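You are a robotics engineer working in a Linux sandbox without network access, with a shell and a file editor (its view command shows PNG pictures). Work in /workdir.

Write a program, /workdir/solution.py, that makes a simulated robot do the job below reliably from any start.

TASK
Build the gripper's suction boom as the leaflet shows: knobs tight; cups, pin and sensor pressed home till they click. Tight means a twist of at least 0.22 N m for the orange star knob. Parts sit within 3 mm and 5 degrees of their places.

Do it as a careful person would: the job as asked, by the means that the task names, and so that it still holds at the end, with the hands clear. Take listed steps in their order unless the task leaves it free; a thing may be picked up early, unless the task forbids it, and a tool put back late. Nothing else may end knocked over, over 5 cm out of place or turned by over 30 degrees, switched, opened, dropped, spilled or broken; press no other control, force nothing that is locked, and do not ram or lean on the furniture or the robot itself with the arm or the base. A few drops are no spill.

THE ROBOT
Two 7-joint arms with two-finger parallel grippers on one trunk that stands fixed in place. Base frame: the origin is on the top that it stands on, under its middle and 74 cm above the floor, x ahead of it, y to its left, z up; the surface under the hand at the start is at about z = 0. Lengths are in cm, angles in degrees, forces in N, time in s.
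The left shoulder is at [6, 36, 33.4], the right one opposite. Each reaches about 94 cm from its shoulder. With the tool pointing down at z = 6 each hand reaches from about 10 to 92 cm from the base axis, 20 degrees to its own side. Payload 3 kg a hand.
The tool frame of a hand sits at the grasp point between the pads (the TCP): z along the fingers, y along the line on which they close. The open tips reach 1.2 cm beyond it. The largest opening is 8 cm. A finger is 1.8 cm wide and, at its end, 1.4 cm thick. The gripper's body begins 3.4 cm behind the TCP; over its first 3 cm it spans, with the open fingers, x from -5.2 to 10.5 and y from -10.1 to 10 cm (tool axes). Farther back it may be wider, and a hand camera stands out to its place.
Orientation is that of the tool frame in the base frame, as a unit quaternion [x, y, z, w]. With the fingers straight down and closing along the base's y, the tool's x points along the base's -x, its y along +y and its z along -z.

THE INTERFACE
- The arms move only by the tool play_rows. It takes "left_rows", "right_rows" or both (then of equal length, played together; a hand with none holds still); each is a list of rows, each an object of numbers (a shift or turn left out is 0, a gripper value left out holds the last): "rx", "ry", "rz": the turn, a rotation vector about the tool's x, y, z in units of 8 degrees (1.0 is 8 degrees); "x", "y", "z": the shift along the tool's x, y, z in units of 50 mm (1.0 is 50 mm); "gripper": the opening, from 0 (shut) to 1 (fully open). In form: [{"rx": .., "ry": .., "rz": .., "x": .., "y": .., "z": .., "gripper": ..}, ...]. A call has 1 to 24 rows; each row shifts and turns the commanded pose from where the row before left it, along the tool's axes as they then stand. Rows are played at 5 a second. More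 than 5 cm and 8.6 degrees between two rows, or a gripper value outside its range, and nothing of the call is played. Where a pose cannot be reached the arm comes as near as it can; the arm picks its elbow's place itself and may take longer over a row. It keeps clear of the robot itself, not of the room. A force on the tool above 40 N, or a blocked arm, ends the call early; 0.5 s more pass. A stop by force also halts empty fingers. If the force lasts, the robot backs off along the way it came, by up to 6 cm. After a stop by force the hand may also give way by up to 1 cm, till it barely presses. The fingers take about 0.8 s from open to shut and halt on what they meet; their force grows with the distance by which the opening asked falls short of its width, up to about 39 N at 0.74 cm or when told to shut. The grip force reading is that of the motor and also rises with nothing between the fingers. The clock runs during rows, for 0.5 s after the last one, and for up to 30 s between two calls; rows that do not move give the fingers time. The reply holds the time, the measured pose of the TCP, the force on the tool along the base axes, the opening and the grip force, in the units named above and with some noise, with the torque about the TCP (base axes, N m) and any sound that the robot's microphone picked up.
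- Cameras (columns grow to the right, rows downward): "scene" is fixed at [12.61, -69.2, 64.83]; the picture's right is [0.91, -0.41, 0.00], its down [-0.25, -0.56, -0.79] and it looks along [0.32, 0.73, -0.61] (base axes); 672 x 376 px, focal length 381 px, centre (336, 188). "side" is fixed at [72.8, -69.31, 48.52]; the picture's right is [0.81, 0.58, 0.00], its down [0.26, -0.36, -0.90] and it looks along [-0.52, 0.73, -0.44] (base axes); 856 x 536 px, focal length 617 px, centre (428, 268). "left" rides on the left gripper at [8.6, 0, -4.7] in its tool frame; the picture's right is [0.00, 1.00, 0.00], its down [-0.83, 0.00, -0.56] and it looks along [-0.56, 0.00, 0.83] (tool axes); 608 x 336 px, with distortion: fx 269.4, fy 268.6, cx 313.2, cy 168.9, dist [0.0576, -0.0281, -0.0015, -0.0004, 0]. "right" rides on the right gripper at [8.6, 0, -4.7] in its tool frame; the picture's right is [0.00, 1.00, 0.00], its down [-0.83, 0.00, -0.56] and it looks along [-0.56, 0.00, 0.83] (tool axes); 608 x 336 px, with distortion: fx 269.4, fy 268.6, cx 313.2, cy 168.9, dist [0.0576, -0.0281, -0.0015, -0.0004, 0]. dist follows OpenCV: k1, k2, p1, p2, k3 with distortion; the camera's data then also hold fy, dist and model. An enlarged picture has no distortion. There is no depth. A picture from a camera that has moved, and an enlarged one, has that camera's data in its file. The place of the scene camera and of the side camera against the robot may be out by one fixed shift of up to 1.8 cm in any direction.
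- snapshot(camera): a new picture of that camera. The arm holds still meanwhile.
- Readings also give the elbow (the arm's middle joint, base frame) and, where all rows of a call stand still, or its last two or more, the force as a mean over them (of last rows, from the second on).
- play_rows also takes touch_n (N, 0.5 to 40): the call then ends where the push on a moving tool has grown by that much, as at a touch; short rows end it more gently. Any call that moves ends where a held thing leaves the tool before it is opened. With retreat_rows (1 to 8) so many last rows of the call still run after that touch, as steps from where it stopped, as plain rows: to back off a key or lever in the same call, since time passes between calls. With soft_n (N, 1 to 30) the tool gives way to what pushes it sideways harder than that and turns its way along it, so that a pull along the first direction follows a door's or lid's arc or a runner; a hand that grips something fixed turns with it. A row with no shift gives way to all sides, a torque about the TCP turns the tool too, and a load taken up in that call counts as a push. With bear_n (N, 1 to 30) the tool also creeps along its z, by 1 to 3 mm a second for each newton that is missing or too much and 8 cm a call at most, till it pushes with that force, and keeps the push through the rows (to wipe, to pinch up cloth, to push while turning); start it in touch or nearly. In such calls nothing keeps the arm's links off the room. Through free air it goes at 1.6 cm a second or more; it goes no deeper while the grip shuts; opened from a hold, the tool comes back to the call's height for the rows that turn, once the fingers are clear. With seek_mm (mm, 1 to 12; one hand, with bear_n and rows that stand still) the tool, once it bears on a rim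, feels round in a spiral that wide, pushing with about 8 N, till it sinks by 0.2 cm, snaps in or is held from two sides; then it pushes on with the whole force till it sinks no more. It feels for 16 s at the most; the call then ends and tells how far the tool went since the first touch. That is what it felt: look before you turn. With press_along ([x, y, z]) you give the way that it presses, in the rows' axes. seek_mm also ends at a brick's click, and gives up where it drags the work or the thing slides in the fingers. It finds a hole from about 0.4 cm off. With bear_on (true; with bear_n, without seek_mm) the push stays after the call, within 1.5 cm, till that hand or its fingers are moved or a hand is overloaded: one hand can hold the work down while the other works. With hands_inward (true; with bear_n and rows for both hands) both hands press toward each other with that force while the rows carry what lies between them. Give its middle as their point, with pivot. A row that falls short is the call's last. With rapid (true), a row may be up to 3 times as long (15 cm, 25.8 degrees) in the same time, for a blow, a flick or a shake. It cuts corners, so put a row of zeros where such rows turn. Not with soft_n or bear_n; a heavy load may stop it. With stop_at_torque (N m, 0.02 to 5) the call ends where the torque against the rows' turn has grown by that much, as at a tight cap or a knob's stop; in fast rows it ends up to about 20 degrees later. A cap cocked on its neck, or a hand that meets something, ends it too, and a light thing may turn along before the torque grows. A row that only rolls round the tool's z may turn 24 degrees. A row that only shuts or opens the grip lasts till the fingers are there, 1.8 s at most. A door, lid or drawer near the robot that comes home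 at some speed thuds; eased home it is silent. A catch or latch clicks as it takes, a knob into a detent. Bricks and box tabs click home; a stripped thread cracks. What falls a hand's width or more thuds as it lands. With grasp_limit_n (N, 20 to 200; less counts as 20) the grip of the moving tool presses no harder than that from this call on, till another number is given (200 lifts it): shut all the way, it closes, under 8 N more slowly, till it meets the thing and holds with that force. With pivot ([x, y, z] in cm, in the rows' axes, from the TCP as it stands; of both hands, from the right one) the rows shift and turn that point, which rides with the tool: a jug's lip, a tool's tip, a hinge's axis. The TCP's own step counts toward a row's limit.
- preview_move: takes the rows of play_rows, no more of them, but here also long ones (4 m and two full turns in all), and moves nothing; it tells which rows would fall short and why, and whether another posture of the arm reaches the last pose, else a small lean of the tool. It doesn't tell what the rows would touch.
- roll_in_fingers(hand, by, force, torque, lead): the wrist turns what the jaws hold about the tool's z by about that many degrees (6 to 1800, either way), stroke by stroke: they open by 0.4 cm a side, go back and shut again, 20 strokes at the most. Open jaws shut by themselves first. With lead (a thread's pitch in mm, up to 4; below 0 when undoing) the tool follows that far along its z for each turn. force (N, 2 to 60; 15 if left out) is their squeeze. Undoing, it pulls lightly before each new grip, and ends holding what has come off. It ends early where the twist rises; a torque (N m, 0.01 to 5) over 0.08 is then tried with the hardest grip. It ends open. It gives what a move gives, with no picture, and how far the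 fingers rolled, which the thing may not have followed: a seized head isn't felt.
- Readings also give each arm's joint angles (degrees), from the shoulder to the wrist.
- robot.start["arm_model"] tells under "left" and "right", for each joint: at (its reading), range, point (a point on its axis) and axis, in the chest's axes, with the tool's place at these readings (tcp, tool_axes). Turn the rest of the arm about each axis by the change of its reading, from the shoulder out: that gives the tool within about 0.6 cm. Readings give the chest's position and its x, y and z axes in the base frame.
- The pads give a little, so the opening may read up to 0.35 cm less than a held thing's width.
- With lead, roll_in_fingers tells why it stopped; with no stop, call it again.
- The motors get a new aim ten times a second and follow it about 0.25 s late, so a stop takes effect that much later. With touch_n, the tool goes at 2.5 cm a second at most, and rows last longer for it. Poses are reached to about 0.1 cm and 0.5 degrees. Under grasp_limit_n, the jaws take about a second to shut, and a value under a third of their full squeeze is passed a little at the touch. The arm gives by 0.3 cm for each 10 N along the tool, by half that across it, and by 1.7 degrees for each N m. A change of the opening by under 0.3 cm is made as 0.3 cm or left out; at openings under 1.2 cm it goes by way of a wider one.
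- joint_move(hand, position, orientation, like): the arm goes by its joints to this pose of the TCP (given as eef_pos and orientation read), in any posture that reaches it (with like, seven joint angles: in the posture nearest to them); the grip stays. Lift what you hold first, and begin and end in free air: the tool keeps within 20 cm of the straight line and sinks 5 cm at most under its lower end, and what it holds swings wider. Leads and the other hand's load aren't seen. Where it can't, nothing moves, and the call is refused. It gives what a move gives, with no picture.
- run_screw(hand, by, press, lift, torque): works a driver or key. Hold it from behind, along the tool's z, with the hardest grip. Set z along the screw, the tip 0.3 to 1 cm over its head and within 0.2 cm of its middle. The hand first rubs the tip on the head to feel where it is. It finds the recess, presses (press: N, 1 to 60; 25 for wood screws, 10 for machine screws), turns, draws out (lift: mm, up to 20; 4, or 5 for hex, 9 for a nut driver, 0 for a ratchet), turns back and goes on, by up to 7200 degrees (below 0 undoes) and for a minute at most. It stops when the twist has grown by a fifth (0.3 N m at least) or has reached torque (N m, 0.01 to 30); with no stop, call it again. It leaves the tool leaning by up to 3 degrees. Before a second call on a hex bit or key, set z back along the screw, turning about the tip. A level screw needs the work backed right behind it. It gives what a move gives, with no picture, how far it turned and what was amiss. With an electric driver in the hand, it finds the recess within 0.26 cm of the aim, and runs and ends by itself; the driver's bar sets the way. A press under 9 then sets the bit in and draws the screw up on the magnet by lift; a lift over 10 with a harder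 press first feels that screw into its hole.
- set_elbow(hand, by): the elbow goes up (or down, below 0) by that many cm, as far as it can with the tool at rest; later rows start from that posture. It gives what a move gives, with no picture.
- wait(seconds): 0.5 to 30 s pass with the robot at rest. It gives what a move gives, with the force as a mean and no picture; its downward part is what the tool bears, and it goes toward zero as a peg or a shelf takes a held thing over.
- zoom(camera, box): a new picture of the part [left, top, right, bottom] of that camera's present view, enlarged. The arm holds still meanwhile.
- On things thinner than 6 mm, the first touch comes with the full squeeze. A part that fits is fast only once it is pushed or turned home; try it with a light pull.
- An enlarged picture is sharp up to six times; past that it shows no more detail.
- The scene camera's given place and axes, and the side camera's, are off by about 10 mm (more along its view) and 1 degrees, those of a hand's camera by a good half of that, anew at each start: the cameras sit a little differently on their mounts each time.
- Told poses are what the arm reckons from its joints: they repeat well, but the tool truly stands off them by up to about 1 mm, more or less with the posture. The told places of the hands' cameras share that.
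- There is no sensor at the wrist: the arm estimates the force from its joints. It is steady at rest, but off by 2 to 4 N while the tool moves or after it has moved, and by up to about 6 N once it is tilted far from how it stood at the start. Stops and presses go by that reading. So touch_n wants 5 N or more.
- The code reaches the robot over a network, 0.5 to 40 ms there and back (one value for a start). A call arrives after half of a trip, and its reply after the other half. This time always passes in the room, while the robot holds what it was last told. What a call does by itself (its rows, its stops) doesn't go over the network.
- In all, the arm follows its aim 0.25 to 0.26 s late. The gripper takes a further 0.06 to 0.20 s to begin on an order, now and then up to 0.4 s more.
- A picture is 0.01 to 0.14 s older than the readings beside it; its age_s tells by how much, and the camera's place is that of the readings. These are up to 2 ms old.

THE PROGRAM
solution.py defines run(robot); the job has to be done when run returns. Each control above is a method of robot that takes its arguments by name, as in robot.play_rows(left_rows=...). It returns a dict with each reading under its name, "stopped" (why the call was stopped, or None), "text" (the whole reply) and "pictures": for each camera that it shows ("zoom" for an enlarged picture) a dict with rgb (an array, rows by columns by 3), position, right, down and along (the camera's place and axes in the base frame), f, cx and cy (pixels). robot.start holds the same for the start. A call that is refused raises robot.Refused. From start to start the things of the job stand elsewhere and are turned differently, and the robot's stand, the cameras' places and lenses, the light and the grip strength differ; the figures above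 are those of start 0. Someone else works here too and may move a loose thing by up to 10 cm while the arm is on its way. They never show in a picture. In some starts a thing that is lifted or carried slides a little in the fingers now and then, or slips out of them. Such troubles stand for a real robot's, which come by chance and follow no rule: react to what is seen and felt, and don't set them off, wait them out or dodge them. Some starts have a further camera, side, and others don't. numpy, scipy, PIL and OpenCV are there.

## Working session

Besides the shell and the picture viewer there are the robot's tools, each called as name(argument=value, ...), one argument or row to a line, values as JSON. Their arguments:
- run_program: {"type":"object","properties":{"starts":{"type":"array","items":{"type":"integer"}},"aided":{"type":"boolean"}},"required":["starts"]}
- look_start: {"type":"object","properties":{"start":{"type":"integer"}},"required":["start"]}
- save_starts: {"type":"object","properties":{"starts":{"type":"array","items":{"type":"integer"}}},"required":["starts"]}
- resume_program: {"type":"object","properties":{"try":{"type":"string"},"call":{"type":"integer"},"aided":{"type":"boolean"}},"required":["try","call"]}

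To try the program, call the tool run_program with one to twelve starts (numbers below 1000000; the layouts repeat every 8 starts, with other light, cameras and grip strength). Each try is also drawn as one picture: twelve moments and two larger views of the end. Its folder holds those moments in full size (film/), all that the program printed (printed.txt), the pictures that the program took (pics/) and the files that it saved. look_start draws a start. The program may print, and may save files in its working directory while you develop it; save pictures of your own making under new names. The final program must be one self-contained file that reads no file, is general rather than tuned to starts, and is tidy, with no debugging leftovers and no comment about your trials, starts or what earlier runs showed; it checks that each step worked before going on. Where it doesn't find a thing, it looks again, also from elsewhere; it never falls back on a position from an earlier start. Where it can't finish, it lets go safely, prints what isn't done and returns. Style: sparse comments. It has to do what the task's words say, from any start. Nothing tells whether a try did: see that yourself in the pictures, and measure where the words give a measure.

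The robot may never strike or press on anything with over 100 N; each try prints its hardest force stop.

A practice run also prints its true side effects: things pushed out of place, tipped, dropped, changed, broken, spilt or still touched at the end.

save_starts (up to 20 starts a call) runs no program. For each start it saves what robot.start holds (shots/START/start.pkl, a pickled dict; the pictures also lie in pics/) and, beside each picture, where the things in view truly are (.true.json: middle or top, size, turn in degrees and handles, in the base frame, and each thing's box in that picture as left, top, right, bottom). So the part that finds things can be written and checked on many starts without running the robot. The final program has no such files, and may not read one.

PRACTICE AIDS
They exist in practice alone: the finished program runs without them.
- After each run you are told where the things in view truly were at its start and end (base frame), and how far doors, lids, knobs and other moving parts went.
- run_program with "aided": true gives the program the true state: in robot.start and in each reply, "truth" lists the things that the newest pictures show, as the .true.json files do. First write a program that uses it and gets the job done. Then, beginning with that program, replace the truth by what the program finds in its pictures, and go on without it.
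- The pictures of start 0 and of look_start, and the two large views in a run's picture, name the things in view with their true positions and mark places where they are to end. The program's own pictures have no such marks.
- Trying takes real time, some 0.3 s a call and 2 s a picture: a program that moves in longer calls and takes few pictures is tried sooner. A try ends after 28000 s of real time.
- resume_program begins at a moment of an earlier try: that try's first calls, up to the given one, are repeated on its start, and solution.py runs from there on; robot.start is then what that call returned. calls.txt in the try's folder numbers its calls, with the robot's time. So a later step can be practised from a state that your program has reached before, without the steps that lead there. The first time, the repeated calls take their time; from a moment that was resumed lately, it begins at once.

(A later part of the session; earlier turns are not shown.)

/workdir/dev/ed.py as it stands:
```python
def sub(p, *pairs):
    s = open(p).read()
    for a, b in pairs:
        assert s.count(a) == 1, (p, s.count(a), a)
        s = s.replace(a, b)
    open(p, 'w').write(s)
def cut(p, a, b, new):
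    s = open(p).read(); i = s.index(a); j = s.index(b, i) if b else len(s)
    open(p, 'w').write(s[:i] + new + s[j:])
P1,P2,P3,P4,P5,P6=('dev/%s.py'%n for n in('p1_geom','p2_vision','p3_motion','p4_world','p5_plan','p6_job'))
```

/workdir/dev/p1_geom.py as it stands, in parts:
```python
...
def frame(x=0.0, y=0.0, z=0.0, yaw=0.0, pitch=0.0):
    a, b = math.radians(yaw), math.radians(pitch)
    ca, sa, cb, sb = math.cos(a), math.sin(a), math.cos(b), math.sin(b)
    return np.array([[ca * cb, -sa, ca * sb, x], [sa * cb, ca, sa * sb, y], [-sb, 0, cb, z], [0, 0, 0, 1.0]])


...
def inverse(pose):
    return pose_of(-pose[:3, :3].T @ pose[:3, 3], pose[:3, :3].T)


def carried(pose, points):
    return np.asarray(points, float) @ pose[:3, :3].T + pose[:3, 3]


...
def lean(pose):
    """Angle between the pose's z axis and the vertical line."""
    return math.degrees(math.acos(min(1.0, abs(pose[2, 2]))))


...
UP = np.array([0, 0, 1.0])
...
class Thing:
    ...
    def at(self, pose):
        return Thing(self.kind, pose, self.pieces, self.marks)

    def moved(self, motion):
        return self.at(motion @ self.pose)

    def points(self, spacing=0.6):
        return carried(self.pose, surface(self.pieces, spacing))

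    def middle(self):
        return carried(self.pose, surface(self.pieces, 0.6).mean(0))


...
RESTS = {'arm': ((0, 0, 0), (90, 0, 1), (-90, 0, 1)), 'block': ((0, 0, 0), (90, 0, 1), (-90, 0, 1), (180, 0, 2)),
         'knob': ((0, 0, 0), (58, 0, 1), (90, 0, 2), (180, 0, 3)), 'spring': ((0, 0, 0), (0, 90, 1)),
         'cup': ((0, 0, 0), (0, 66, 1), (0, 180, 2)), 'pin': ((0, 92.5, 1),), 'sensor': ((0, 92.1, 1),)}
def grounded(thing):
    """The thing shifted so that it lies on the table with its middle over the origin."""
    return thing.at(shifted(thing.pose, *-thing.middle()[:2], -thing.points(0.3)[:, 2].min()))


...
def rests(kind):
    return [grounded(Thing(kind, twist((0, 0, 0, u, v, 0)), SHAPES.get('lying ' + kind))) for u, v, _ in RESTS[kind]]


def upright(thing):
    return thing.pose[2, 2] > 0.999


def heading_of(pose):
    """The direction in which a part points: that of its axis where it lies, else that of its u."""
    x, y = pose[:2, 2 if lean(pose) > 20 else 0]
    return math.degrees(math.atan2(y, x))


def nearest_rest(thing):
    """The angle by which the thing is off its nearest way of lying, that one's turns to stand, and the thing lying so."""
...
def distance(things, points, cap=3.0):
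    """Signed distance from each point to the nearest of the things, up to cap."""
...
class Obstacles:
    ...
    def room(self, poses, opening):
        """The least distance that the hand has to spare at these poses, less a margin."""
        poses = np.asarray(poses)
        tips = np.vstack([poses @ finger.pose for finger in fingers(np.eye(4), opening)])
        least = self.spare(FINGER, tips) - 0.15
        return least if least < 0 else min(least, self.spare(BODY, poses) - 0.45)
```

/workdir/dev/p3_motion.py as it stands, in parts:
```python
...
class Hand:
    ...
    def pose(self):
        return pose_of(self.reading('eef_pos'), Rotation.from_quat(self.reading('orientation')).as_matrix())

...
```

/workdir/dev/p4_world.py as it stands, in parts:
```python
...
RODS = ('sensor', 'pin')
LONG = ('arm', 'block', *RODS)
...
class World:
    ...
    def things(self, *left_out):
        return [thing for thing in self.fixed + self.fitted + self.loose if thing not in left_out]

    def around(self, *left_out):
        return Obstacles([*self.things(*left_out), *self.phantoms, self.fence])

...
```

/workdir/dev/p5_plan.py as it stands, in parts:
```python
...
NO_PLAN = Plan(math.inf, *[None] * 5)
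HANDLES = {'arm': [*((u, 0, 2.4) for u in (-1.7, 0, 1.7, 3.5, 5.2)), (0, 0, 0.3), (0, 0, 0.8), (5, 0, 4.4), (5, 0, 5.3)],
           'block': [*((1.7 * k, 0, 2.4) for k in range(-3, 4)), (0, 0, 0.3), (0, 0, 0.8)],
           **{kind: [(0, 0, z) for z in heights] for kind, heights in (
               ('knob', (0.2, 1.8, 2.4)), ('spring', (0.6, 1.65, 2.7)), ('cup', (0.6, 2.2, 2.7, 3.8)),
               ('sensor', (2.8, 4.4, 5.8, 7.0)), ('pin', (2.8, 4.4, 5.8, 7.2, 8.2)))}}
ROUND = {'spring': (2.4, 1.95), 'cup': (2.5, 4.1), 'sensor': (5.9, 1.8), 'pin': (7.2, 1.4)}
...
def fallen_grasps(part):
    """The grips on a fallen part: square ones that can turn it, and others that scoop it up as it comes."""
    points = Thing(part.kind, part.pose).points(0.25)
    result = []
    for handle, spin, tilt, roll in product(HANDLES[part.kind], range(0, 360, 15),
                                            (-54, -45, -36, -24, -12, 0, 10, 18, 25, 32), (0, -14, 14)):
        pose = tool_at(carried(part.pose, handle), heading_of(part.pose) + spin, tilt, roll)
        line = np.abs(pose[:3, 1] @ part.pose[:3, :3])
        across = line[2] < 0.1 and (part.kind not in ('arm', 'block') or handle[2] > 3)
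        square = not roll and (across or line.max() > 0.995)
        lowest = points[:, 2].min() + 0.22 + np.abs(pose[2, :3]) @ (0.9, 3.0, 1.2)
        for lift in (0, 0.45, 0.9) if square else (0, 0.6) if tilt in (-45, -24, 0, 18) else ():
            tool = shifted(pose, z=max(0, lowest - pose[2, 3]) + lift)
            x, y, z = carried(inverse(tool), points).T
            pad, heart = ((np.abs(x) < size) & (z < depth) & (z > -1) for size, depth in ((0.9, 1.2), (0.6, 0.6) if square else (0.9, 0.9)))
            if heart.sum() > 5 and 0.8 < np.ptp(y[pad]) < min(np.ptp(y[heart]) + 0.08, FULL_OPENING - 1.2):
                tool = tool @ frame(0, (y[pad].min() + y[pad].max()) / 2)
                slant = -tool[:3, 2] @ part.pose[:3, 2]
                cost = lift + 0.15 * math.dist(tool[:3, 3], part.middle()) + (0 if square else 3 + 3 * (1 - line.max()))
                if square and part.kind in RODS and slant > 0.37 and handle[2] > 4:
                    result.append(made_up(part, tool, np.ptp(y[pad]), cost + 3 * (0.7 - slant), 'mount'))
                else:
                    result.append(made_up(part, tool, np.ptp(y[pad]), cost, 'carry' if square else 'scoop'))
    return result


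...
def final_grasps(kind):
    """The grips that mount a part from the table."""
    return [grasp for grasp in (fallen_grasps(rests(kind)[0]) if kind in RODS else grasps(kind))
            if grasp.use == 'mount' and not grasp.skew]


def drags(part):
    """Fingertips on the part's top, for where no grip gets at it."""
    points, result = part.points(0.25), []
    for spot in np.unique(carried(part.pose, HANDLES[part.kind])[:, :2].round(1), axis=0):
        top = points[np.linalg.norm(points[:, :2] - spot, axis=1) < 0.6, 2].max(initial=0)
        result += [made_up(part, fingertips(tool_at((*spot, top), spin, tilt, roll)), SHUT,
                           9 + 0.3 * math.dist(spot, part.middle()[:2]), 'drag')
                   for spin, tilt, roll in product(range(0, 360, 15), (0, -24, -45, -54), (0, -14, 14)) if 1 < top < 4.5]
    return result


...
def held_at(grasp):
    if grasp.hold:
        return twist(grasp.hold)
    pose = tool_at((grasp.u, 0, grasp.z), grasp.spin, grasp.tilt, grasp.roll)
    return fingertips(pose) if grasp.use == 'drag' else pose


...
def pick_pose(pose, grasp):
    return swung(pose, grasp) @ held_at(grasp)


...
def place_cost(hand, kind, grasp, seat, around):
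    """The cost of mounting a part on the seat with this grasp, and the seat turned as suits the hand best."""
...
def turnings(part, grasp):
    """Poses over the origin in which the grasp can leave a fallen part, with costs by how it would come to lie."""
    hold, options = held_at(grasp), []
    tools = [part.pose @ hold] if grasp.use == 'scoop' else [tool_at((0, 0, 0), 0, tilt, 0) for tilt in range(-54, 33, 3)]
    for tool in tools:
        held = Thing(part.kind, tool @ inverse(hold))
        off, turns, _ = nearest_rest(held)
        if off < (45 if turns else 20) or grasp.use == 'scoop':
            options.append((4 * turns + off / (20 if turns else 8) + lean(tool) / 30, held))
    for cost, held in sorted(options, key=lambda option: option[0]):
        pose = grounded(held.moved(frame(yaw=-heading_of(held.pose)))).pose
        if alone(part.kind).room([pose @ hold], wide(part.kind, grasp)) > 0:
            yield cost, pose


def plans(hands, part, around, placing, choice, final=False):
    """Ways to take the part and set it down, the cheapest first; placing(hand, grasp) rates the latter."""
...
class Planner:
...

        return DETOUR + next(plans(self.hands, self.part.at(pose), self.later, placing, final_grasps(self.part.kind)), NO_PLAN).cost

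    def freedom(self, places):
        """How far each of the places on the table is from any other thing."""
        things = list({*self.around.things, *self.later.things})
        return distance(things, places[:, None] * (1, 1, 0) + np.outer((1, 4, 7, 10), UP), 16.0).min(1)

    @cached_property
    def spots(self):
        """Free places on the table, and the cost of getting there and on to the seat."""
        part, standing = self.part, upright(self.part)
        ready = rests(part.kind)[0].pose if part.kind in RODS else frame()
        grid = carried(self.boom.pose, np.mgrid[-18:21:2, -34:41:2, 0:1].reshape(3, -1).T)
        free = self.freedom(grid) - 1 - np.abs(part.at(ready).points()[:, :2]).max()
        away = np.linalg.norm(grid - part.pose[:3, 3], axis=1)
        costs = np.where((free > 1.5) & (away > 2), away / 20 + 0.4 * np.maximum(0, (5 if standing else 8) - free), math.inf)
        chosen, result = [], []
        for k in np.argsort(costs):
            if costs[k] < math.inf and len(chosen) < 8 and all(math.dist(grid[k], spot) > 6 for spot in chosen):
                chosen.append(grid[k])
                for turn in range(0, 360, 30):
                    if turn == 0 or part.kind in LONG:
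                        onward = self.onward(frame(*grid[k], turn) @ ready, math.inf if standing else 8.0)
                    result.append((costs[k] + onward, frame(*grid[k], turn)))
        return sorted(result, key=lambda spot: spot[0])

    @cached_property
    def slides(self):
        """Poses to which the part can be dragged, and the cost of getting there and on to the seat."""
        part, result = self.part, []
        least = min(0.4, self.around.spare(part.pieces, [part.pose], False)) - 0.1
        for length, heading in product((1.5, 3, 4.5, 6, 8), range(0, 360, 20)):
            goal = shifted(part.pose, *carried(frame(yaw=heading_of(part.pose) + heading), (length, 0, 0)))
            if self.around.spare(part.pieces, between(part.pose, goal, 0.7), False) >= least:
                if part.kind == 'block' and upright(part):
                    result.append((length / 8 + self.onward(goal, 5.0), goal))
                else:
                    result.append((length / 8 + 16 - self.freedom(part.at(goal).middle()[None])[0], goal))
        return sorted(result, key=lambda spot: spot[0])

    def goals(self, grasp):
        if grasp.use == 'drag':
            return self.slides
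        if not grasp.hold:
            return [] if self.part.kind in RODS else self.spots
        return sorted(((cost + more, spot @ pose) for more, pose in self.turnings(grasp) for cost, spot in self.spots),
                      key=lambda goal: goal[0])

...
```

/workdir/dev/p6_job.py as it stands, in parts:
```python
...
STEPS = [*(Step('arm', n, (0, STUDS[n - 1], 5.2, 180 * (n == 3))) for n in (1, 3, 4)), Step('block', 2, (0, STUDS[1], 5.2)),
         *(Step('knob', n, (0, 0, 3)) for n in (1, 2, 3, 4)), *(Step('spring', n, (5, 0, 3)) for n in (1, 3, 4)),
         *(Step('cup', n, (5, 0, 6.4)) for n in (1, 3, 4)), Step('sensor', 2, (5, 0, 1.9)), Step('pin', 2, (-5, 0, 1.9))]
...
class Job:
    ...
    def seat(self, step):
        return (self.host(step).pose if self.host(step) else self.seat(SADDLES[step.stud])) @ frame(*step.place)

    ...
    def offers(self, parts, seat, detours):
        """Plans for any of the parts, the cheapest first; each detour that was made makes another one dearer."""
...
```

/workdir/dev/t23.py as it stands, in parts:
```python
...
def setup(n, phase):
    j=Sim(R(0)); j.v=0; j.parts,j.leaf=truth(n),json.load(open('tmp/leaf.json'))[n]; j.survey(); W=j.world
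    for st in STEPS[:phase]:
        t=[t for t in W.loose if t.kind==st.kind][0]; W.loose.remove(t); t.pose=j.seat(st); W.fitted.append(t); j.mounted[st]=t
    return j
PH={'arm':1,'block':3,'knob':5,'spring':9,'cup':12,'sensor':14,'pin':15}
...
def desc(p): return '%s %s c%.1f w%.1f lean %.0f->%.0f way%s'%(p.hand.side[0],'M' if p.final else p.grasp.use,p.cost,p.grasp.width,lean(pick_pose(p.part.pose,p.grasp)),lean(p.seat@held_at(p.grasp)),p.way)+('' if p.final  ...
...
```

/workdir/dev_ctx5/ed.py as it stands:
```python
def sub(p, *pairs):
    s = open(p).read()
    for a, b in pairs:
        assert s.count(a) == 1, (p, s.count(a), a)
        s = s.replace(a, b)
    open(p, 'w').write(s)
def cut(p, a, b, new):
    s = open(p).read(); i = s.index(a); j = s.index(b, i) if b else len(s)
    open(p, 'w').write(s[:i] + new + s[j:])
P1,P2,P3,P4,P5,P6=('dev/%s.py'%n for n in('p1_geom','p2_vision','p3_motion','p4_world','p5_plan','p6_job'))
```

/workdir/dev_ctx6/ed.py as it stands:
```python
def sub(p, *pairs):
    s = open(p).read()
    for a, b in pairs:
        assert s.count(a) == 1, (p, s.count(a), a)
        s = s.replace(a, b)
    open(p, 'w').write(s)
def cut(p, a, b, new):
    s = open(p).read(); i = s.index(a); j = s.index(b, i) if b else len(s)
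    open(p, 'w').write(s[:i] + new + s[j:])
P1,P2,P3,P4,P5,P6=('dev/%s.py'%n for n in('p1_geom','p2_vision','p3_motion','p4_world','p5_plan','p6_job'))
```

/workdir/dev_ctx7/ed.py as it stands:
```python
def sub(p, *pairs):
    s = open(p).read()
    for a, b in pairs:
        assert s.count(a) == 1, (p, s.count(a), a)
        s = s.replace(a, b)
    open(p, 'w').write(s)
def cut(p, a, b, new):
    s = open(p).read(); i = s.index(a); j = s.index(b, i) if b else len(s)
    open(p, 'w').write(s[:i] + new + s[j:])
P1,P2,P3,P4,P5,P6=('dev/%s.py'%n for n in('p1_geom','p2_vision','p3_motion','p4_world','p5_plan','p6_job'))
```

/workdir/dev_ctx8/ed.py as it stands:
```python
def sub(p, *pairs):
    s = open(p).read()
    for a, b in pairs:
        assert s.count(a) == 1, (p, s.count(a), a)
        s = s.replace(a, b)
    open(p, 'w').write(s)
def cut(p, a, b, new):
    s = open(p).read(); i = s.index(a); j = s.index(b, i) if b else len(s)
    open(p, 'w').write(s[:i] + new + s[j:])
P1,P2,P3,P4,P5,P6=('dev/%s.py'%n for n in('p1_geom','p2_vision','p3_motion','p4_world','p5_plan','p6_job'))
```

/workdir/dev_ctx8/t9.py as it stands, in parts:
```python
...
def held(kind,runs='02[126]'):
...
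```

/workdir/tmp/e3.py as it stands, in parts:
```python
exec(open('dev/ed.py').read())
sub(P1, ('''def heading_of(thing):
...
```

```bash
cd /workdir && cat > tmp/e4.py <<'EOF'
exec(open('dev/ed.py').read())
sub(P5, ("4 * turns + off", "15 * turns + off"), ("9 + 0.3 * math.dist(spot", "15 * nearest_rest(part)[1] + 18 + 0.3 * math.dist(spot"))
EOF
python tmp/e4.py; export OMP_NUM_THREADS=1 OPENBLAS_NUM_THREADS=1; (timeout 550 python dev/t23.py free arm block knob > tmp/a.txt 2>&1 &  timeout 550 python dev/t23.py free spring cup sensor pin > tmp/b.txt 2>&1; wait); cat tmp/a.txt tmp/b.txt
```

```text
arm 1 (-12, -12, 30) r carry c20.4 w3.0 lean 12->12 way[0. 0. 1.] off 0 turns 1 11s
arm 1 (12, -12, 200) l carry c21.5 w5.6 lean 0->0 way[0. 0. 1.] off 0 turns 1 13s
arm 2 (-12, -12, 30) r carry c20.5 w5.5 lean 0->0 way[0. 0. 1.] off 0 turns 1 9s
arm 2 (12, -12, 200) r carry c21.6 w3.0 lean 0->0 way[0. 0. 1.] off 0 turns 1 13s
block 1 (-12, -12, 30) r carry c22.6 w1.2 lean 0->3 way[0. 0. 1.] off 3 turns 1 15s
block 1 (12, -12, 200) l carry c23.5 w3.0 lean 0->3 way[0. 0. 1.] off 3 turns 1 18s
block 1 (8, 30, 100) l carry c22.5 w1.2 lean 0->3 way[0. 0. 1.] off 3 turns 1 13s
block 2 (-12, -12, 30) r carry c22.9 w1.2 lean 0->3 way[0. 0. 1.] off 3 turns 1 15s
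block 2 (12, -12, 200) r carry c24.8 w3.0 lean 10->9 way[0.2 0.1 1. ] off 1 turns 1 18s
block 3 (-12, -12, 30) r carry c38.6 w3.6 lean 12->12 way[0. 0. 1.] off 0 turns 2 12s
block 3 (12, -12, 200) l carry c40.3 w3.6 lean 24->21 way[0.4 0.1 0.9] off 3 turns 2 12s
knob 1 (-12, -12, 30) r scoop c23.6 w3.4 lean 0->0 way[0. 0. 1.] off 0 turns 1 2s
knob 1 (12, -12, 200) r scoop c23.7 w3.4 lean 0->0 way[0. 0. 1.] off 0 turns 1 2s
knob 1 (8, 30, 100) l carry c11.7 w3.4 lean 0->45 way[0. 0. 1.] off 13 turns 0 2s
knob 2 (-12, -12, 30) r carry c34.9 w2.3 lean 0->0 way[0. 0. 1.] off 0 turns 2 3s
knob 2 (12, -12, 200) l carry c34.0 w2.3 lean 18->0 way[0. 0. 1.] off 0 turns 2 4s
knob 2 (8, 30, 100) l carry c25.6 w3.4 lean 0->21 way[0. 0. 1.] off 11 turns 1 4s
knob 3 (-12, -12, 30) r carry c44.3 w3.4 lean 10->45 way[0. 0. 1.] off 35 turns 2 5s
knob 3 (12, -12, 200) r carry c38.6 w1.8 lean 45->24 way[0. 0. 1.] off 21 turns 2 4s
knob 3 (8, 30, 100) l carry c37.6 w1.8 lean 18->48 way[0. 0. 1.] off 24 turns 2 4s
spring 1 (-12, -12, 30) r scoop c23.0 w2.4 lean 0->0 way[0. 0. 1.] off 0 turns 1 4s
spring 1 (12, -12, 200) l scoop c21.5 w2.4 lean 0->0 way[0. 0. 1.] off 0 turns 1 3s
spring 1 (8, 30, 100) l carry c11.3 w2.0 lean 18->54 way[0. 0. 1.] off 18 turns 0 7s
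cup 1 (-12, -12, 30) r carry c19.7 w4.2 lean 0->0 way[0. 0. 1.] off 0 turns 1 5s
cup 1 (12, -12, 200) l carry c19.2 w4.2 lean 10->9 way[0. 0. 1.] off 1 turns 1 9s
cup 1 (8, 30, 100) l carry c3.9 w5.0 lean 18->48 way[0. 0. 1.] off 0 turns 0 1s
cup 2 (-12, -12, 30) r carry c34.6 w4.2 lean 0->0 way[0. 0. 1.] off 0 turns 2 9s
cup 2 (12, -12, 200) l carry c23.4 w2.2 lean 25->51 way[0. 0. 1.] off 38 turns 1 18s
cup 2 (8, 30, 100) l carry c21.7 w2.2 lean 54->27 way[0. 0. 1.] off 33 turns 1 16s
sensor 0 (-12, -12, 30) l scoop c31.8 w3.0 lean 0->0 way[0. 0. 1.] off 0 turns 1 2s
sensor 0 (12, -12, 200) l scoop c28.8 w2.5 lean 0->0 way[0. 0. 1.] off 0 turns 1 2s
sensor 0 (8, 30, 100) l M c9.2 w1.8 lean 45->47 way[0. 0. 1.] 3s
pin 0 (-12, -12, 30) l scoop c40.7 w2.8 lean 0->0 way[0. 0. 1.] off 0 turns 1 4s
pin 0 (12, -12, 200) l scoop c37.7 w1.9 lean 0->0 way[0. 0. 1.] off 0 turns 1 5s
pin 0 (8, 30, 100) l drag c34.2 w0.3 lean 0->0 way[0. 0. 1.] 3s
```

```bash
cd /workdir && cat >> dev/t23.py <<'EOF'
if args[0]=='map':
    kind,k=args[1],int(args[2]); j=setup(int(args[3]),PH[kind]); W=j.world; W.loose.remove([t for t in W.loose if t.kind==kind][0])
    rest=rests(kind)[k]; now=nearest_rest(rest)[1]; around=W.around()
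    G=[g for g in fallen_grasps(rest) if (g.use=='mount' if kind in RODS else g.use=='carry' and any(c<15*now for c,_ in islice(turnings(rest,g),1)))]
    print(len(G),'grasps',sorted({(round(lean(pick_pose(rest.pose,g))),round(g.width,1)) for g in G}))
    print('    ',' '.join('%4d'%u for u in range(-24,33,4)))
    for v in range(52,-56,-8):
        row=[]
        for u in range(-24,33,4):
            c=[]
            for yaw in range(0,360,45):
                t=rest.moved(W.boom.pose@frame(u,v,0,yaw))
                if distance(W.things(),t.middle())<2: c.append(math.inf); continue
                c.append(next(plans(j.hands,t,around,lambda h,g:(0,frame()),G),NO_PLAN).cost)
            n=sum(x<math.inf for x in c); row.append('%d/%-2.0f'%(n,min(c)) if n else '   .')
        print('%4d'%v,' '.join(row),flush=True)
EOF
export OMP_NUM_THREADS=1 OPENBLAS_NUM_THREADS=1; (timeout 550 python dev/t23.py map spring 1 0 > tmp/a.txt 2>&1 &  timeout 550 python dev/t23.py map pin 0 0 > tmp/b.txt 2>&1; wait); cat tmp/a.txt tmp/b.txt
```

```text
16 grasps [(18, np.float64(2.0)), (25, np.float64(2.0)), (32, np.float64(2.0)), (45, np.float64(2.0)), (54, np.float64(2.0))]
      -24  -20  -16  -12   -8   -4    0    4    8   12   16   20   24   28   32
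  52    .    .    . 4/5  6/5  8/5  8/5  8/5  8/5  8/5  8/5  8/5  8/5  8/5  8/5 
  44    .    .    . 2/6  6/6  8/6  8/5  8/5  8/5  8/5  8/5  8/5  8/5  8/5  8/5 
  36    .    .    .    . 2/6  8/6  8/5  8/5  8/5     .    . 8/5  8/5  8/5  8/5 
  28    .    .    . 2/7     . 4/6  4/5  6/5  4/5  4/5  8/5  6/5  6/5  8/5  8/5 
  20 6/8  4/7  4/6     .    .    .    .    .    . 6/5  6/5  6/5  8/5  2/6  4/5 
  12 2/9  4/7  2/9  2/7  2/6     .    .    . 2/5  2/7     . 4/5     .    .    .
   4    . 4/7     . 2/7     .    .    .    .    . 4/5     .    .    .    .    .
  -4    . 4/6     .    .    .    .    .    . 2/5  2/5     . 2/5     .    .    .
 -12 4/8  4/7  2/9  4/6  2/5     .    .    .    . 2/5     .    .    .    .    .
 -20    . 4/7  6/6  2/6  2/6     .    .    .    .    .    .    .    .    .    .
 -28    .    . 4/7  2/6     .    .    .    .    .    .    . 2/5  2/6  2/6  4/5 
 -36    .    .    .    .    .    .    .    .    .    .    . 4/5  4/5  8/5  8/5 
 -44    .    .    .    .    .    .    . 2/7  4/5     .    . 8/5  6/5  8/5  8/5 
 -52    .    . 2/6  2/6  8/5  8/6  8/5  8/5  8/5  8/5  8/5  8/5  8/5  8/5  8/5 
17 grasps [(25, np.float64(1.4)), (32, np.float64(1.4)), (36, np.float64(1.4)), (45, np.float64(1.4)), (54, np.float64(1.4))]
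      -24  -20  -16  -12   -8   -4    0    4    8   12   16   20   24   28   32
  52    .    . 1/7  1/7  2/7  2/7  2/7  2/7  3/7  4/7  4/7  5/7  5/7  5/7  5/7 
  44    .    .    . 2/7  2/7  3/7  3/7  3/7  3/7  5/7  6/7  6/7  6/7  6/7  6/7 
  36    .    .    .    . 2/7  2/7  2/7  3/7  4/7  4/7  5/7  5/7  5/7  6/7  5/7 
  28    .    .    .    .    . 1/7  1/7  3/7  3/7  4/7  4/7  3/7  3/7  3/7  4/7 
  20    .    .    .    .    .    .    .    . 1/8  3/7  2/7  2/8  2/7  2/7  2/8 
  12    . 1/8     .    .    .    .    .    . 3/8  3/7     .    .    .    .    .
   4 1/10    .    .    .    .    .    .    .    . 3/7     .    .    .    .    .
  -4    .    .    .    .    .    .    .    . 1/7  3/7     .    .    .    .    .
 -12 1/10 1/9     .    .    .    .    .    . 3/7  3/7     .    .    .    .    .
 -20    .    .    .    .    .    .    .    .    .    .    .    .    .    .    .
 -28    .    .    .    .    . 1/7  1/7  2/7  3/7     .    . 3/8  2/7  2/7  2/8 
 -36    .    .    .    .    .    .    . 2/7  4/7     .    . 4/7  5/7  4/7  5/7 
 -44    .    .    .    . 1/7     .    . 3/7  5/7     .    . 7/7  7/7  7/7  5/7 
 -52    .    . 2/7  3/7  3/7  4/7  4/7  4/7  6/7  8/7  8/7  8/7  7/7  7/7  7/7 
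```

```bash
cd /workdir && cat > tmp/e5.py <<'EOF'
exec(open('dev/ed.py').read())
cut(P5, "    def freedom(", "    @cached_property\n    def slides", '''    def freedom(self, places):
        """How far each of the places on the table is from any other thing."""
        things = list({*self.around.things, *self.later.things})
        return distance(things, places[:, None] * (1, 1, 0) + np.outer((1, 4, 7, 10), UP), 20.0).min(1)

    @cached_property
    def places(self):
        """Free places on the table with the cost of going there; a fallen part needs more room."""
        part, standing = self.part, upright(self.part)
        grid = np.mgrid[-18:21:2, -34:41:2, 0:1] if standing else np.mgrid[-18:27:2, -48:47:2, 0:1]
        grid = carried(self.boom.pose, grid.reshape(3, -1).T)
        free = self.freedom(grid) - 1 - np.abs(rests(part.kind)[0].points()[:, :2]).max()
        away = np.linalg.norm(grid - part.pose[:3, 3], axis=1)
        costs = np.where((free > 1.5) & (away > 2), away / 20 + 0.4 * np.maximum(0, (5 if standing else 11) - free), math.inf)
        chosen = []
        for k in np.argsort(costs)[:np.isfinite(costs).sum()]:
            if len(chosen) < (8 if standing else 14) and all(math.dist(grid[k], place) > 6 for _, place in chosen):
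                chosen.append((costs[k], grid[k]))
        return chosen

    @cached_property
    def spots(self):
        """Frames on the table for the part as it is wanted, and the cost of getting there and on to the seat."""
        part, result = self.part, []
        ready = rests(part.kind)[0].pose if part.kind in RODS else frame()
        for (cost, place), turn in product(self.places, range(0, 360, 30)):
            if turn == 0 or part.kind in LONG:
                onward = self.onward(frame(*place, turn) @ ready, math.inf if upright(part) else 12.0)
            result.append((cost + onward, frame(*place, turn)))
        return sorted(result, key=lambda spot: spot[0])

    @cached_property
    def stopovers(self):
        """Frames on the table for the part as it lies, and the cost of getting there and of turning it then."""
        lying = grounded(self.part.moved(frame(yaw=-heading_of(self.part.pose))))
        turning = [grasp for grasp in self.choice if grasp.use == 'carry'
                   and any(turns < nearest_rest(lying)[1] for _, turns, _ in self.turnings(grasp))]
        return [(cost + min(14, next(plans(self.hands, lying.moved(frame(*place, turn)), self.around, lambda *_: (0, frame()), turning),
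                                     NO_PLAN).cost), frame(*place, turn))
                for (cost, place), turn in product(self.places, range(0, 360, 30))]

''')
sub(P5, ('''        return sorted(((cost + more, spot @ pose) for more, pose in self.turnings(grasp) for cost, spot in self.spots),
''', '''        return sorted(((cost + more, spot @ pose) for more, turns, pose in self.turnings(grasp)
                       for cost, spot in (self.stopovers if turns and self.part.kind not in RODS else self.spots)),
'''),
("lean(tool) / 30, held))", "lean(tool) / 30, turns, held))"),
("    for cost, held in sorted(options", "    for cost, turns, held in sorted(options"),
("            yield cost, pose", "            yield cost, turns, pose"),
("with costs by how it would come to lie.", "with their costs and the turns still needed."))
EOF
python tmp/e5.py; cat >> dev/t23.py <<'EOF'
def chain(j,t,st):
    out=[]
    for n in range(5):
        p=next(j.offers([t],j.seat(st),n),None)
        if not p: return out+['NONE']
        out.append(desc(p).split(' way')[0])
        if p.final: return out
        j.world.loose.remove(t)
        if p.grasp.use=='drag' or not p.grasp.hold: t=t.at(p.seat)
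        else: t=nearest_rest(t.at(p.seat))[2]
        out[-1]+=' @%s'%carried(inverse(j.world.boom.pose),t.middle())[:2].round().astype(int)
        j.world.loose.append(t)
    return out+['LOOP']
if args[0]=='rand':
  for seed in range(int(args[1]),int(args[2])):
    rng=np.random.default_rng(seed); kind=list(PH)[seed%7]; t=None
    while not t:
        L=int(rng.integers(8)); j=setup(L,PH[kind]); k=int(rng.integers(len(RESTS[kind]))); u,v,yaw=rng.normal(2,9),rng.uniform(-32,32),rng.uniform(0,360)
        t=place(j,kind,k,u,v,yaw)
    t0=time.time(); print(seed,'L%d'%L,kind,k,'(%.0f %.0f %.0f)'%(u,v,yaw),' | '.join(chain(j,t,STEPS[PH[kind]])),'%.0fs'%(time.time()-t0),flush=True)
EOF
export OMP_NUM_THREADS=1 OPENBLAS_NUM_THREADS=1; (timeout 560 python dev/t23.py rand 0 21 > tmp/a.txt 2>&1 &  timeout 560 python dev/t23.py rand 21 42 > tmp/b.txt 2>&1; wait); cat tmp/a.txt tmp/b.txt
```

```text
0 L1 arm 2 (5 7 263) r carry c12.9 w1.2 lean 18->54 @[ 26 -48] | r M c0.6 w1.2 lean 0->0 7s
1 L5 block 3 (-15 3 100) l carry c23.7 w5.6 lean 0->51 @[22 46] | l carry c30.0 w1.2 lean 0->0 @[22 46] | l carry c29.9 w1.2 lean 0->0 @[22 46] | l carry c29.9 w1.2 lean 0->0 @[22 46] | l carry c29.9 w1.2 lean 0->0 @[22 46] | LOOP 50s
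2 L4 knob 1 (-3 4 54) NONE 1s
3 L6 spring 0 (-21 19 210) r M c3.3 w1.9 lean 12->12 0s
4 L5 cup 2 (0 30 29) l carry c22.5 w2.2 lean 54->27 @[ 8 38] | l carry c4.3 w5.0 lean 10->54 @[10 38] | l M c0.0 w4.1 lean 0->0 47s
5 L5 sensor 0 (-10 1 103) l scoop c30.8 w6.1 lean 18->18 @[ 8 40] | l M c5.7 w1.8 lean 45->47 3s
6 L3 pin 0 (18 -8 135) r drag c42.9 w0.3 lean 0->0 @[15 -8] | l drag c40.7 w0.3 lean 0->0 @[12 -7] | r drag c40.3 w0.3 lean 0->0 @[12 -5] | r drag c40.1 w0.3 lean 0->0 @[12 -7] | r drag c40.3 w0.3 lean 0->0 @[12 -5] | LOOP 31s
7 L7 arm 0 (-7 12 72) r carry c3.5 w1.2 lean 12->12 @[-13   0] | l M c0.4 w1.2 lean 0->0 1s
8 L5 block 1 (-10 -12 284) l carry c37.1 w5.6 lean 10->6 @[22 46] | l carry c30.1 w1.2 lean 0->0 @[24 46] | l carry c29.9 w1.2 lean 0->0 @[26 46] | l carry c29.9 w1.2 lean 0->0 @[26 46] | l carry c29.9 w1.2 lean 0->0 @[26 46] | LOOP 55s
9 L3 knob 3 (4 7 280) NONE 1s
10 L6 spring 1 (3 12 303) NONE 1s
11 L1 cup 0 (14 6 10) l M c1.3 w4.1 lean 12->12 0s
12 L0 sensor 0 (6 -25 93) r carry c30.8 w1.8 lean 18->15 @[ 26 -48] | r M c5.6 w1.8 lean 45->47 3s
13 L6 pin 0 (14 29 221) l drag c34.1 w0.3 lean 0->0 @[12 36] | l drag c29.7 w0.3 lean 0->0 @[13 41] | l drag c29.2 w0.3 lean 0->0 @[13 42] | l drag c29.2 w0.3 lean 0->0 @[15 43] | l drag c29.2 w0.3 lean 0->0 @[16 43] | LOOP 29s
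14 L2 arm 1 (13 17 258) l scoop c26.4 w6.3 lean 0->0 @[26 46] | l carry c11.2 w1.2 lean 25->54 @[26 46] | l M c0.4 w1.2 lean 0->0 19s
15 L1 block 2 (-3 -31 320) l scoop c39.0 w2.6 lean 0->0 @[-10  46] | l carry c30.4 w3.0 lean 0->0 @[-10  46] | l carry c30.4 w3.0 lean 0->0 @[-10  46] | l carry c30.4 w3.0 lean 0->0 @[-10  46] | l carry c30.4 w3.0 lean 0->0 @[-10  46] | LOOP 48s
16 L4 knob 2 (8 -26 125) l scoop c45.7 w3.1 lean 28->28 @[ 26 -34] | r carry c20.1 w3.4 lean 0->30 @[ 26 -34] | r carry c6.1 w3.4 lean 10->48 @[ 26 -48] | r M c0.2 w3.0 lean 0->0 32s
17 L5 spring 1 (5 4 133) r drag c47.6 w0.3 lean 47->47 @[ 7 -2] | r scoop c30.4 w2.4 lean 45->45 @[ 26 -26] | r carry c11.6 w2.0 lean 45->27 @[ 26 -34] | r M c0.5 w1.9 lean 12->12 12s
18 L7 cup 1 (-8 -14 30) l scoop c24.8 w4.2 lean 14->14 @[ 8 38] | l carry c4.4 w5.0 lean 10->54 @[ 8 38] | l M c0.0 w4.1 lean 0->0 10s
19 L4 sensor 0 (11 -14 22) r M c6.2 w1.8 lean 36->56 2s
20 L2 pin 0 (6 -27 36) r scoop c39.8 w5.7 lean 45->45 @[ 26 -48] | r M c7.6 w1.4 lean 36->56 9s
21 L4 arm 2 (-12 23 252) NONE 6s
22 L2 block 1 (-13 -8 329) r carry c34.4 w3.0 lean 0->0 @[-16  10] | l carry c33.7 w5.6 lean 12->9 @[ 0 46] | l carry c31.4 w5.6 lean 12->9 @[ 0 46] | l carry c31.4 w5.6 lean 12->9 @[ 0 46] | l carry c31.4 w5.6 lean 12->9 @[ 0 46] | LOOP 45s
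23 L0 knob 2 (-17 -19 78) l carry c24.1 w3.4 lean 24->6 @[14 -6] | r carry c11.3 w3.4 lean 12->51 @[ 26 -36] | r M c0.5 w3.0 lean 0->0 21s
24 L3 spring 0 (5 5 182) l M c5.3 w1.9 lean 45->45 1s
25 L1 cup 0 (10 31 283) l M c0.5 w4.1 lean 12->12 0s
26 L3 sensor 0 (14 3 228) l scoop c28.9 w2.5 lean 0->0 @[14 38] | l M c6.2 w1.8 lean 45->47 3s
27 L0 pin 0 (9 -24 116) r carry c35.1 w1.4 lean 18->15 @[ 26 -48] | r M c7.6 w1.4 lean 36->56 6s
28 L5 arm 2 (-8 30 124) l carry c27.3 w3.0 lean 12->12 @[26 44] | l carry c9.9 w1.2 lean 25->51 @[26 44] | l M c0.2 w1.2 lean 0->0 17s
29 L6 block 3 (-18 8 67) l carry c24.6 w5.6 lean 18->48 @[ 2 44] | l carry c31.7 w1.2 lean 0->0 @[ 4 46] | l carry c31.2 w1.2 lean 0->0 @[ 4 46] | l carry c31.2 w1.2 lean 0->0 @[ 4 46] | l carry c31.2 w1.2 lean 0->0 @[ 4 46] | LOOP 58s
30 L0 knob 0 (9 -26 213) r drag c31.2 w0.3 lean 0->0 @[  7 -27] | r M c2.4 w3.2 lean 0->0 2s
31 L4 spring 1 (4 11 170) NONE 1s
32 L7 cup 0 (9 -8 116) l M c1.0 w4.1 lean 24->24 0s
33 L3 sensor 0 (-12 -9 272) r scoop c33.3 w4.5 lean 0->0 @[-16 -20] | r M c6.5 w1.8 lean 24->68 6s
34 L0 pin 0 (-9 -16 234) l drag c41.7 w0.3 lean 0->0 @[-17 -16] | l drag c39.6 w0.3 lean 0->0 @[-18 -17] | l drag c39.9 w0.3 lean 0->0 @[-17 -16] | l drag c39.6 w0.3 lean 0->0 @[-18 -17] | l drag c39.9 w0.3 lean 0->0 @[-17 -16] | LOOP 30s
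35 L2 arm 2 (6 20 59) l carry c26.5 w5.5 lean 45->42 @[ 4 34] | l carry c11.0 w1.2 lean 25->54 @[ 4 34] | l M c0.8 w1.2 lean 12->12 16s
36 L0 block 2 (-9 -18 101) l carry c39.8 w5.6 lean 18->18 @[-18 -18] | l carry c36.0 w5.6 lean 0->0 @[-18 -18] | r carry c34.9 w1.2 lean 12->12 @[-18 -18] | r carry c34.9 w1.2 lean 12->12 @[-18 -18] | r carry c34.9 w1.2 lean 12->12 @[-18 -18] | LOOP 61s
37 L1 knob 2 (-2 -28 253) l carry c36.2 w2.3 lean 24->0 @[ 26 -34] | r carry c10.4 w3.4 lean 25->51 @[ 26 -48] | r M c0.5 w3.0 lean 0->0 27s
38 L1 spring 0 (3 28 14) l M c1.7 w1.9 lean 35->35 0s
39 L5 cup 2 (6 17 237) NONE 2s
40 L4 sensor 0 (-8 28 21) l scoop c41.5 w3.7 lean 18->18 @[-2 42] | l M c5.8 w1.8 lean 45->47 3s
41 L7 pin 0 (-10 -10 184) r carry c35.4 w1.4 lean 0->3 @[ 26 -22] | r M c7.8 w1.4 lean 36->56 8s
```

```bash
cd /workdir && cat > tmp/e6.py <<'EOF'
exec(open('dev/ed.py').read())
sub(P5, ("for tilt in range(-54, 33, 3)]", "for tilt in range(-66, 33, 3)]"),
("if off < (45 if turns else 20) or", "if off < (45 if turns else {'block': 32, 'arm': 26}.get(part.kind, 20)) or"),
("15 * nearest_rest(part)[1] + 18 + 0.3 * math.dist(spot", "15 * turns + 30 + 0.3 * math.dist(spot"),
("    points, result = part.points(0.25), []\n", "    points, turns, result = part.points(0.25), nearest_rest(part)[1], []\n"),
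("length / 8 + 16 - self.freedom", "length / 8 + 20 - self.freedom"),
("(0, 0, 0.3), (0, 0, 0.8)],\n           **", "*((0, v, z) for v in (-1, 0, 1) for z in (0.3, 0.8))],\n           **"),
("grounded(held.moved(frame(yaw=-heading_of(held.pose)))).pose", "grounded(held.moved(frame(yaw=-heading_of(rest.pose)))).pose"),
("off, turns, _ = nearest_rest(held)", "off, turns, rest = nearest_rest(held)"),
("lean(tool) / 30, turns, held))", "lean(tool) / 30, turns, held, rest))"),
("for cost, turns, held in sorted", "for cost, turns, held, rest in sorted"),
)
sub(P1, ("x, y = pose[:2, 2 if lean(pose) > 20 else 0]", "x, y = pose[:2, 2 if lean(pose) > 33 else 0]"))
EOF
python tmp/e6.py; export OMP_NUM_THREADS=1 OPENBLAS_NUM_THREADS=1; (for s in 1 8 15 22 29 36; do python dev/t23.py rand $s $((s+1)); done > tmp/a.txt 2>&1 &  for s in 6 13 34 48 55 62; do python dev/t23.py rand $s $((s+1)); done > tmp/b.txt 2>&1; wait); cat tmp/a.txt tmp/b.txt
```

```text
1 L5 block 3 (-15 3 100) l carry c24.4 w5.6 lean 0->54 @[22 46] | l carry c9.6 w5.6 lean 18->45 @[22 46] | l M c1.2 w3.6 lean 0->0 54s
8 L5 block 1 (-10 -12 284) l carry c15.5 w5.6 lean 10->48 @[22 46] | l M c1.2 w3.6 lean 0->0 23s
15 L1 block 2 (-3 -31 320) r carry c23.8 w5.6 lean 12->12 @[ 26 -34] | r carry c13.3 w5.6 lean 36->24 @[ 26 -48] | r M c1.5 w3.6 lean 0->0 56s
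22 L2 block 1 (-13 -8 329) r carry c17.9 w5.6 lean 10->48 @[ 26 -48] | r M c1.1 w3.6 lean 0->0 26s
29 L6 block 3 (-18 8 67) l carry c24.4 w5.6 lean 18->54 @[ 2 44] | l carry c14.8 w5.6 lean 18->45 @[ 4 46] | l M c1.9 w3.6 lean 0->0 61s
36 L0 block 2 (-9 -18 101) l carry c16.4 w5.6 lean 18->45 @[26 30] | l M c1.1 w3.6 lean 0->0 24s
6 L3 pin 0 (18 -8 135) l carry c44.6 w1.4 lean 10->6 @[14 40] | l scoop c39.9 w1.9 lean 0->0 @[12 40] | l scoop c39.6 w1.9 lean 0->0 @[ 8 42] | l scoop c39.6 w1.9 lean 0->0 @[ 4 44] | l scoop c39.6 w1.9 lean 0->0 @[ 0 46] | LOOP 19s
13 L6 pin 0 (14 29 221) l scoop c40.1 w1.9 lean 0->0 @[18 40] | l scoop c39.6 w1.9 lean 0->0 @[14 44] | l scoop c39.6 w1.9 lean 0->0 @[12 46] | l scoop c39.7 w1.9 lean 0->0 @[10 46] | l scoop c39.7 w1.9 lean 0->0 @[ 8 46] | LOOP 24s
34 L0 pin 0 (-9 -16 234) l scoop c51.4 w5.2 lean 0->0 @[18 36] | l scoop c39.6 w1.9 lean 0->0 @[14 40] | l scoop c37.5 w1.9 lean 0->0 @[10 30] | r M c12.6 w1.4 lean 36->56 17s
48 L1 pin 0 (14 1 250) l scoop c42.3 w2.8 lean 0->0 @[18 42] | l scoop c39.7 w1.9 lean 0->0 @[14 46] | l scoop c39.6 w1.9 lean 0->0 @[10 44] | l scoop c39.6 w1.9 lean 0->0 @[ 6 46] | l scoop c39.6 w1.9 lean 0->0 @[ 2 44] | LOOP 17s
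55 L7 pin 0 (-25 -18 83) l scoop c39.0 w1.9 lean 0->0 @[ 26 -22] | r M c8.5 w1.4 lean 36->56 7s
62 L3 pin 0 (-11 18 104) NONE 2s
```

```bash
cd /workdir && cat >> dev/t23.py <<'EOF'
if args[0]=='rodmount':
  for kind in RODS:
    G=final_grasps(kind)
    print(kind,[(round(lean(held_at(g))),round(held_at(g)[2,3],1),int(np.sign(held_at(g)[2,0]))) for g in G])
    for L in (0,1,3,5):
        j=setup(L,PH[kind]); t=[t for t in j.world.loose if t.kind==kind][0]; A=j.world.around(t)
        for h in j.hands:
            print(' L',L,h.side[0],' '.join('%4.1f'%place_cost(h,kind,g,j.seat(STEPS[PH[kind]]),A)[0] for g in G))
EOF
python dev/t23.py rodmount
```

```text
sensor [(38, np.float64(4.4), -1), (47, np.float64(4.4), -1), (56, np.float64(4.4), -1), (68, np.float64(4.4), -1), (67, np.float64(4.4), 1), (60, np.float64(4.4), 1), (38, np.float64(5.8), -1), (47, np.float64(5.8), -1), (56, np.float64(5.8), -1), (68, np.float64(5.8), -1), (67, np.float64(5.8), 1), (60, np.float64(5.8), 1), (38, np.float64(7.0), -1), (47, np.float64(7.0), -1), (56, np.float64(7.0), -1), (60, np.float64(7.0), 1)]
 L 0 l  0.2  0.2  0.2  0.2  0.1  0.1  0.2  0.2  0.2  0.2  0.1  0.1  0.2  0.2  0.2  0.1
 L 0 r  0.1  0.1  0.1  0.1  0.3  0.3  0.0  0.0  0.1  0.1  0.3  0.3  0.0  0.0  0.1  0.3
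 L 1 l  0.7  0.7  0.7  1.7  0.1  0.0  0.7  0.7  0.7  1.6  0.0  0.0  0.2  0.2  0.2  0.0
 L 1 r  0.0  0.1  0.1  inf  inf  1.5  0.0  0.0  0.1  inf  2.6  1.5  0.0  0.0  0.1  1.5
 L 3 l  0.5  0.5  0.5  1.4  0.1  0.0  0.4  0.5  0.5  1.1  0.0  0.0  0.2  0.2  0.2  0.0
 L 3 r  0.0  0.1  0.1  0.3  1.6  1.1  0.0  0.1  0.1  0.1  1.5  1.1  0.0  0.0  0.1  1.0
 L 5 l  0.2  0.2  0.2  1.0  0.8  0.2  0.2  0.2  0.2  0.7  0.5  0.2  0.2  0.2  0.2  0.2
 L 5 r  0.1  0.1  0.1  0.1  0.8  0.2  0.1  0.1  0.1  0.1  0.2  0.2  0.0  0.1  0.1  0.2
pin [(38, np.float64(4.4), -1), (48, np.float64(4.4), -1), (56, np.float64(4.4), -1), (67, np.float64(4.4), 1), (60, np.float64(4.4), 1), (38, np.float64(5.8), -1), (48, np.float64(5.8), -1), (56, np.float64(5.8), -1), (67, np.float64(5.8), 1), (60, np.float64(5.8), 1), (38, np.float64(7.2), -1), (48, np.float64(7.2), -1), (56, np.float64(7.2), -1), (67, np.float64(7.2), 1), (60, np.float64(7.2), 1), (38, np.float64(8.2), -1), (56, np.float64(8.2), -1)]
 L 0 l  inf  inf  inf  inf  inf  inf  inf  inf  inf  inf  2.0  inf  inf  inf  inf  0.2  inf
 L 0 r  inf  inf  inf  inf  inf  0.4  inf  inf  inf  inf  0.4  0.4  inf  inf  2.1  0.1  0.4
 L 1 l  inf  inf  inf  inf  inf  inf  inf  inf  inf  inf  2.8  inf  inf  inf  inf  0.8  inf
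 L 1 r  inf  inf  inf  inf  inf  inf  inf  inf  inf  inf  1.8  inf  inf  inf  inf  0.7  inf
 L 3 l  inf  inf  inf  inf  inf  inf  inf  inf  inf  inf  2.8  inf  inf  inf  inf  0.7  inf
 L 3 r  inf  inf  inf  inf  inf  inf  inf  inf  inf  inf  1.2  inf  inf  inf  inf  0.1  inf
 L 5 l  inf  inf  inf  2.6  inf  inf  inf  inf  2.0  inf  1.5  inf  inf  inf  inf  0.2  inf
 L 5 r  inf  inf  inf  inf  inf  inf  inf  inf  inf  inf  1.2  inf  inf  inf  1.4  0.1  inf
```

```bash
cd /workdir && cat > tmp/e7.py <<'EOF'
exec(open('dev/ed.py').read())
sub(P5, ("('pin', (2.8, 4.4, 5.8, 7.2, 8.2))", "('pin', (2.8, 4.4, 5.8, 7.0, 7.6, 8.1))"),
("(-54, -45, -36, -24, -12, 0, 10, 18, 25, 32)", "(-54, -45, -40, -33, -24, -12, 0, 10, 18, 25, 32)"),
("len(chosen) < (8 if standing else 14) and all(math.dist(grid[k], place) > 6 for", "len(chosen) < (8 if standing else 18) and all(math.dist(grid[k], place) > (6 if standing else 9) for"),
("math.inf if upright(part) else 12.0)", "math.inf if upright(part) else 25.0)"))
EOF
python tmp/e7.py; export OMP_NUM_THREADS=1 OPENBLAS_NUM_THREADS=1; python dev/t23.py rodmount | tail -9; (for s in 6 13 34 48 ; do python dev/t23.py rand $s $((s+1)); done > tmp/a.txt 2>&1 &  for s in 55 69 76 83 90 97; do python dev/t23.py rand $s $((s+1)); done > tmp/b.txt 2>&1; wait); cat tmp/a.txt tmp/b.txt
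```

```text
pin [(38, np.float64(4.4), -1), (48, np.float64(4.4), -1), (52, np.float64(4.4), -1), (60, np.float64(4.4), -1), (67, np.float64(4.4), 1), (60, np.float64(4.4), 1), (38, np.float64(5.8), -1), (48, np.float64(5.8), -1), (52, np.float64(5.8), -1), (60, np.float64(5.8), -1), (67, np.float64(5.8), 1), (60, np.float64(5.8), 1), (38, np.float64(7.0), -1), (48, np.float64(7.0), -1), (52, np.float64(7.0), -1), (60, np.float64(7.0), -1), (67, np.float64(7.0), 1), (60, np.float64(7.0), 1), (38, np.float64(7.6), -1), (48, np.float64(7.6), -1), (52, np.float64(7.6), -1), (60, np.float64(7.6), -1), (67, np.float64(7.6), 1), (60, np.float64(7.6), 1), (38, np.float64(8.1), -1), (48, np.float64(8.1), -1), (67, np.float64(8.1), 1), (60, np.float64(8.1), 1)]
 L 0 l  inf  inf  inf  inf  inf  inf  inf  inf  inf  inf  inf  inf  2.0  4.8  inf  inf  inf  inf  0.7  2.0  inf  inf  inf  inf  0.3  1.0  inf  1.8
 L 0 r  inf  inf  inf  inf  inf  inf  0.4  inf  inf  inf  inf  inf  0.4  0.4  1.9  inf  inf  inf  0.4  0.4  0.4  inf  inf  1.3  0.1  0.4  inf  0.9
 L 1 l  inf  inf  inf  inf  inf  inf  inf  inf  inf  inf  inf  inf  2.8  inf  5.0  inf  inf  inf  1.3  2.8  inf  inf  inf  inf  0.8  1.6  inf  1.9
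 L 1 r  inf  inf  inf  inf  inf  inf  inf  inf  inf  inf  inf  inf  1.8  inf  2.7  inf  inf  inf  1.2  1.8  inf  inf  inf  inf  0.7  1.4  inf  4.2
 L 3 l  inf  inf  inf  inf  inf  inf  inf  inf  inf  inf  inf  inf  2.8  inf  4.2  inf  inf  inf  1.2  2.8  inf  inf  inf  inf  0.8  1.5  inf  1.9
 L 3 r  inf  inf  inf  inf  inf  inf  inf  inf  inf  inf  inf  inf  1.2  inf  2.0  inf  inf  inf  0.6  1.2  inf  inf  inf  inf  0.1  0.9  inf  2.7
 L 5 l  inf  inf  inf  inf  2.6  inf  inf  inf  inf  inf  2.0  inf  1.5  2.0  inf  inf  inf  inf  0.7  1.5  inf  inf  inf  inf  0.3  1.0  inf  3.2
 L 5 r  inf  inf  inf  inf  inf  inf  inf  inf  inf  inf  inf  inf  1.2  inf  3.8  inf  inf  inf  0.6  1.2  inf  inf  inf  0.5  0.1  0.9  inf  0.1
6 L3 pin 0 (18 -8 135) r carry c35.3 w1.4 lean 12->9 @[ 26 -48] | r M c8.0 w1.4 lean 45->48 9s
13 L6 pin 0 (14 29 221) l scoop c29.8 w1.9 lean 0->0 @[18 40] | l M c8.2 w1.4 lean 45->48 12s
34 L0 pin 0 (-9 -16 234) l scoop c41.1 w5.3 lean 0->0 @[ 4 42] | l M c8.1 w1.4 lean 45->48 10s
48 L1 pin 0 (14 1 250) l scoop c34.4 w2.8 lean 0->0 @[ 2 42] | l M c8.6 w1.4 lean 45->48 8s
55 L7 pin 0 (-25 -18 83) l scoop c37.2 w1.9 lean 0->0 @[14 46] | l M c8.2 w1.4 lean 45->48 10s
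69 L4 pin 0 (-12 20 196) NONE 2s
76 L6 pin 0 (12 -12 202) l scoop c31.6 w1.9 lean 0->0 @[14 38] | l M c8.1 w1.4 lean 45->48 10s
83 L5 pin 0 (-2 8 111) NONE 2s
90 L5 pin 0 (-2 1 151) NONE 3s
97 L1 pin 0 (12 1 352) l scoop c33.3 w1.9 lean 0->0 @[12 40] | l M c8.8 w1.4 lean 45->48 8s
```

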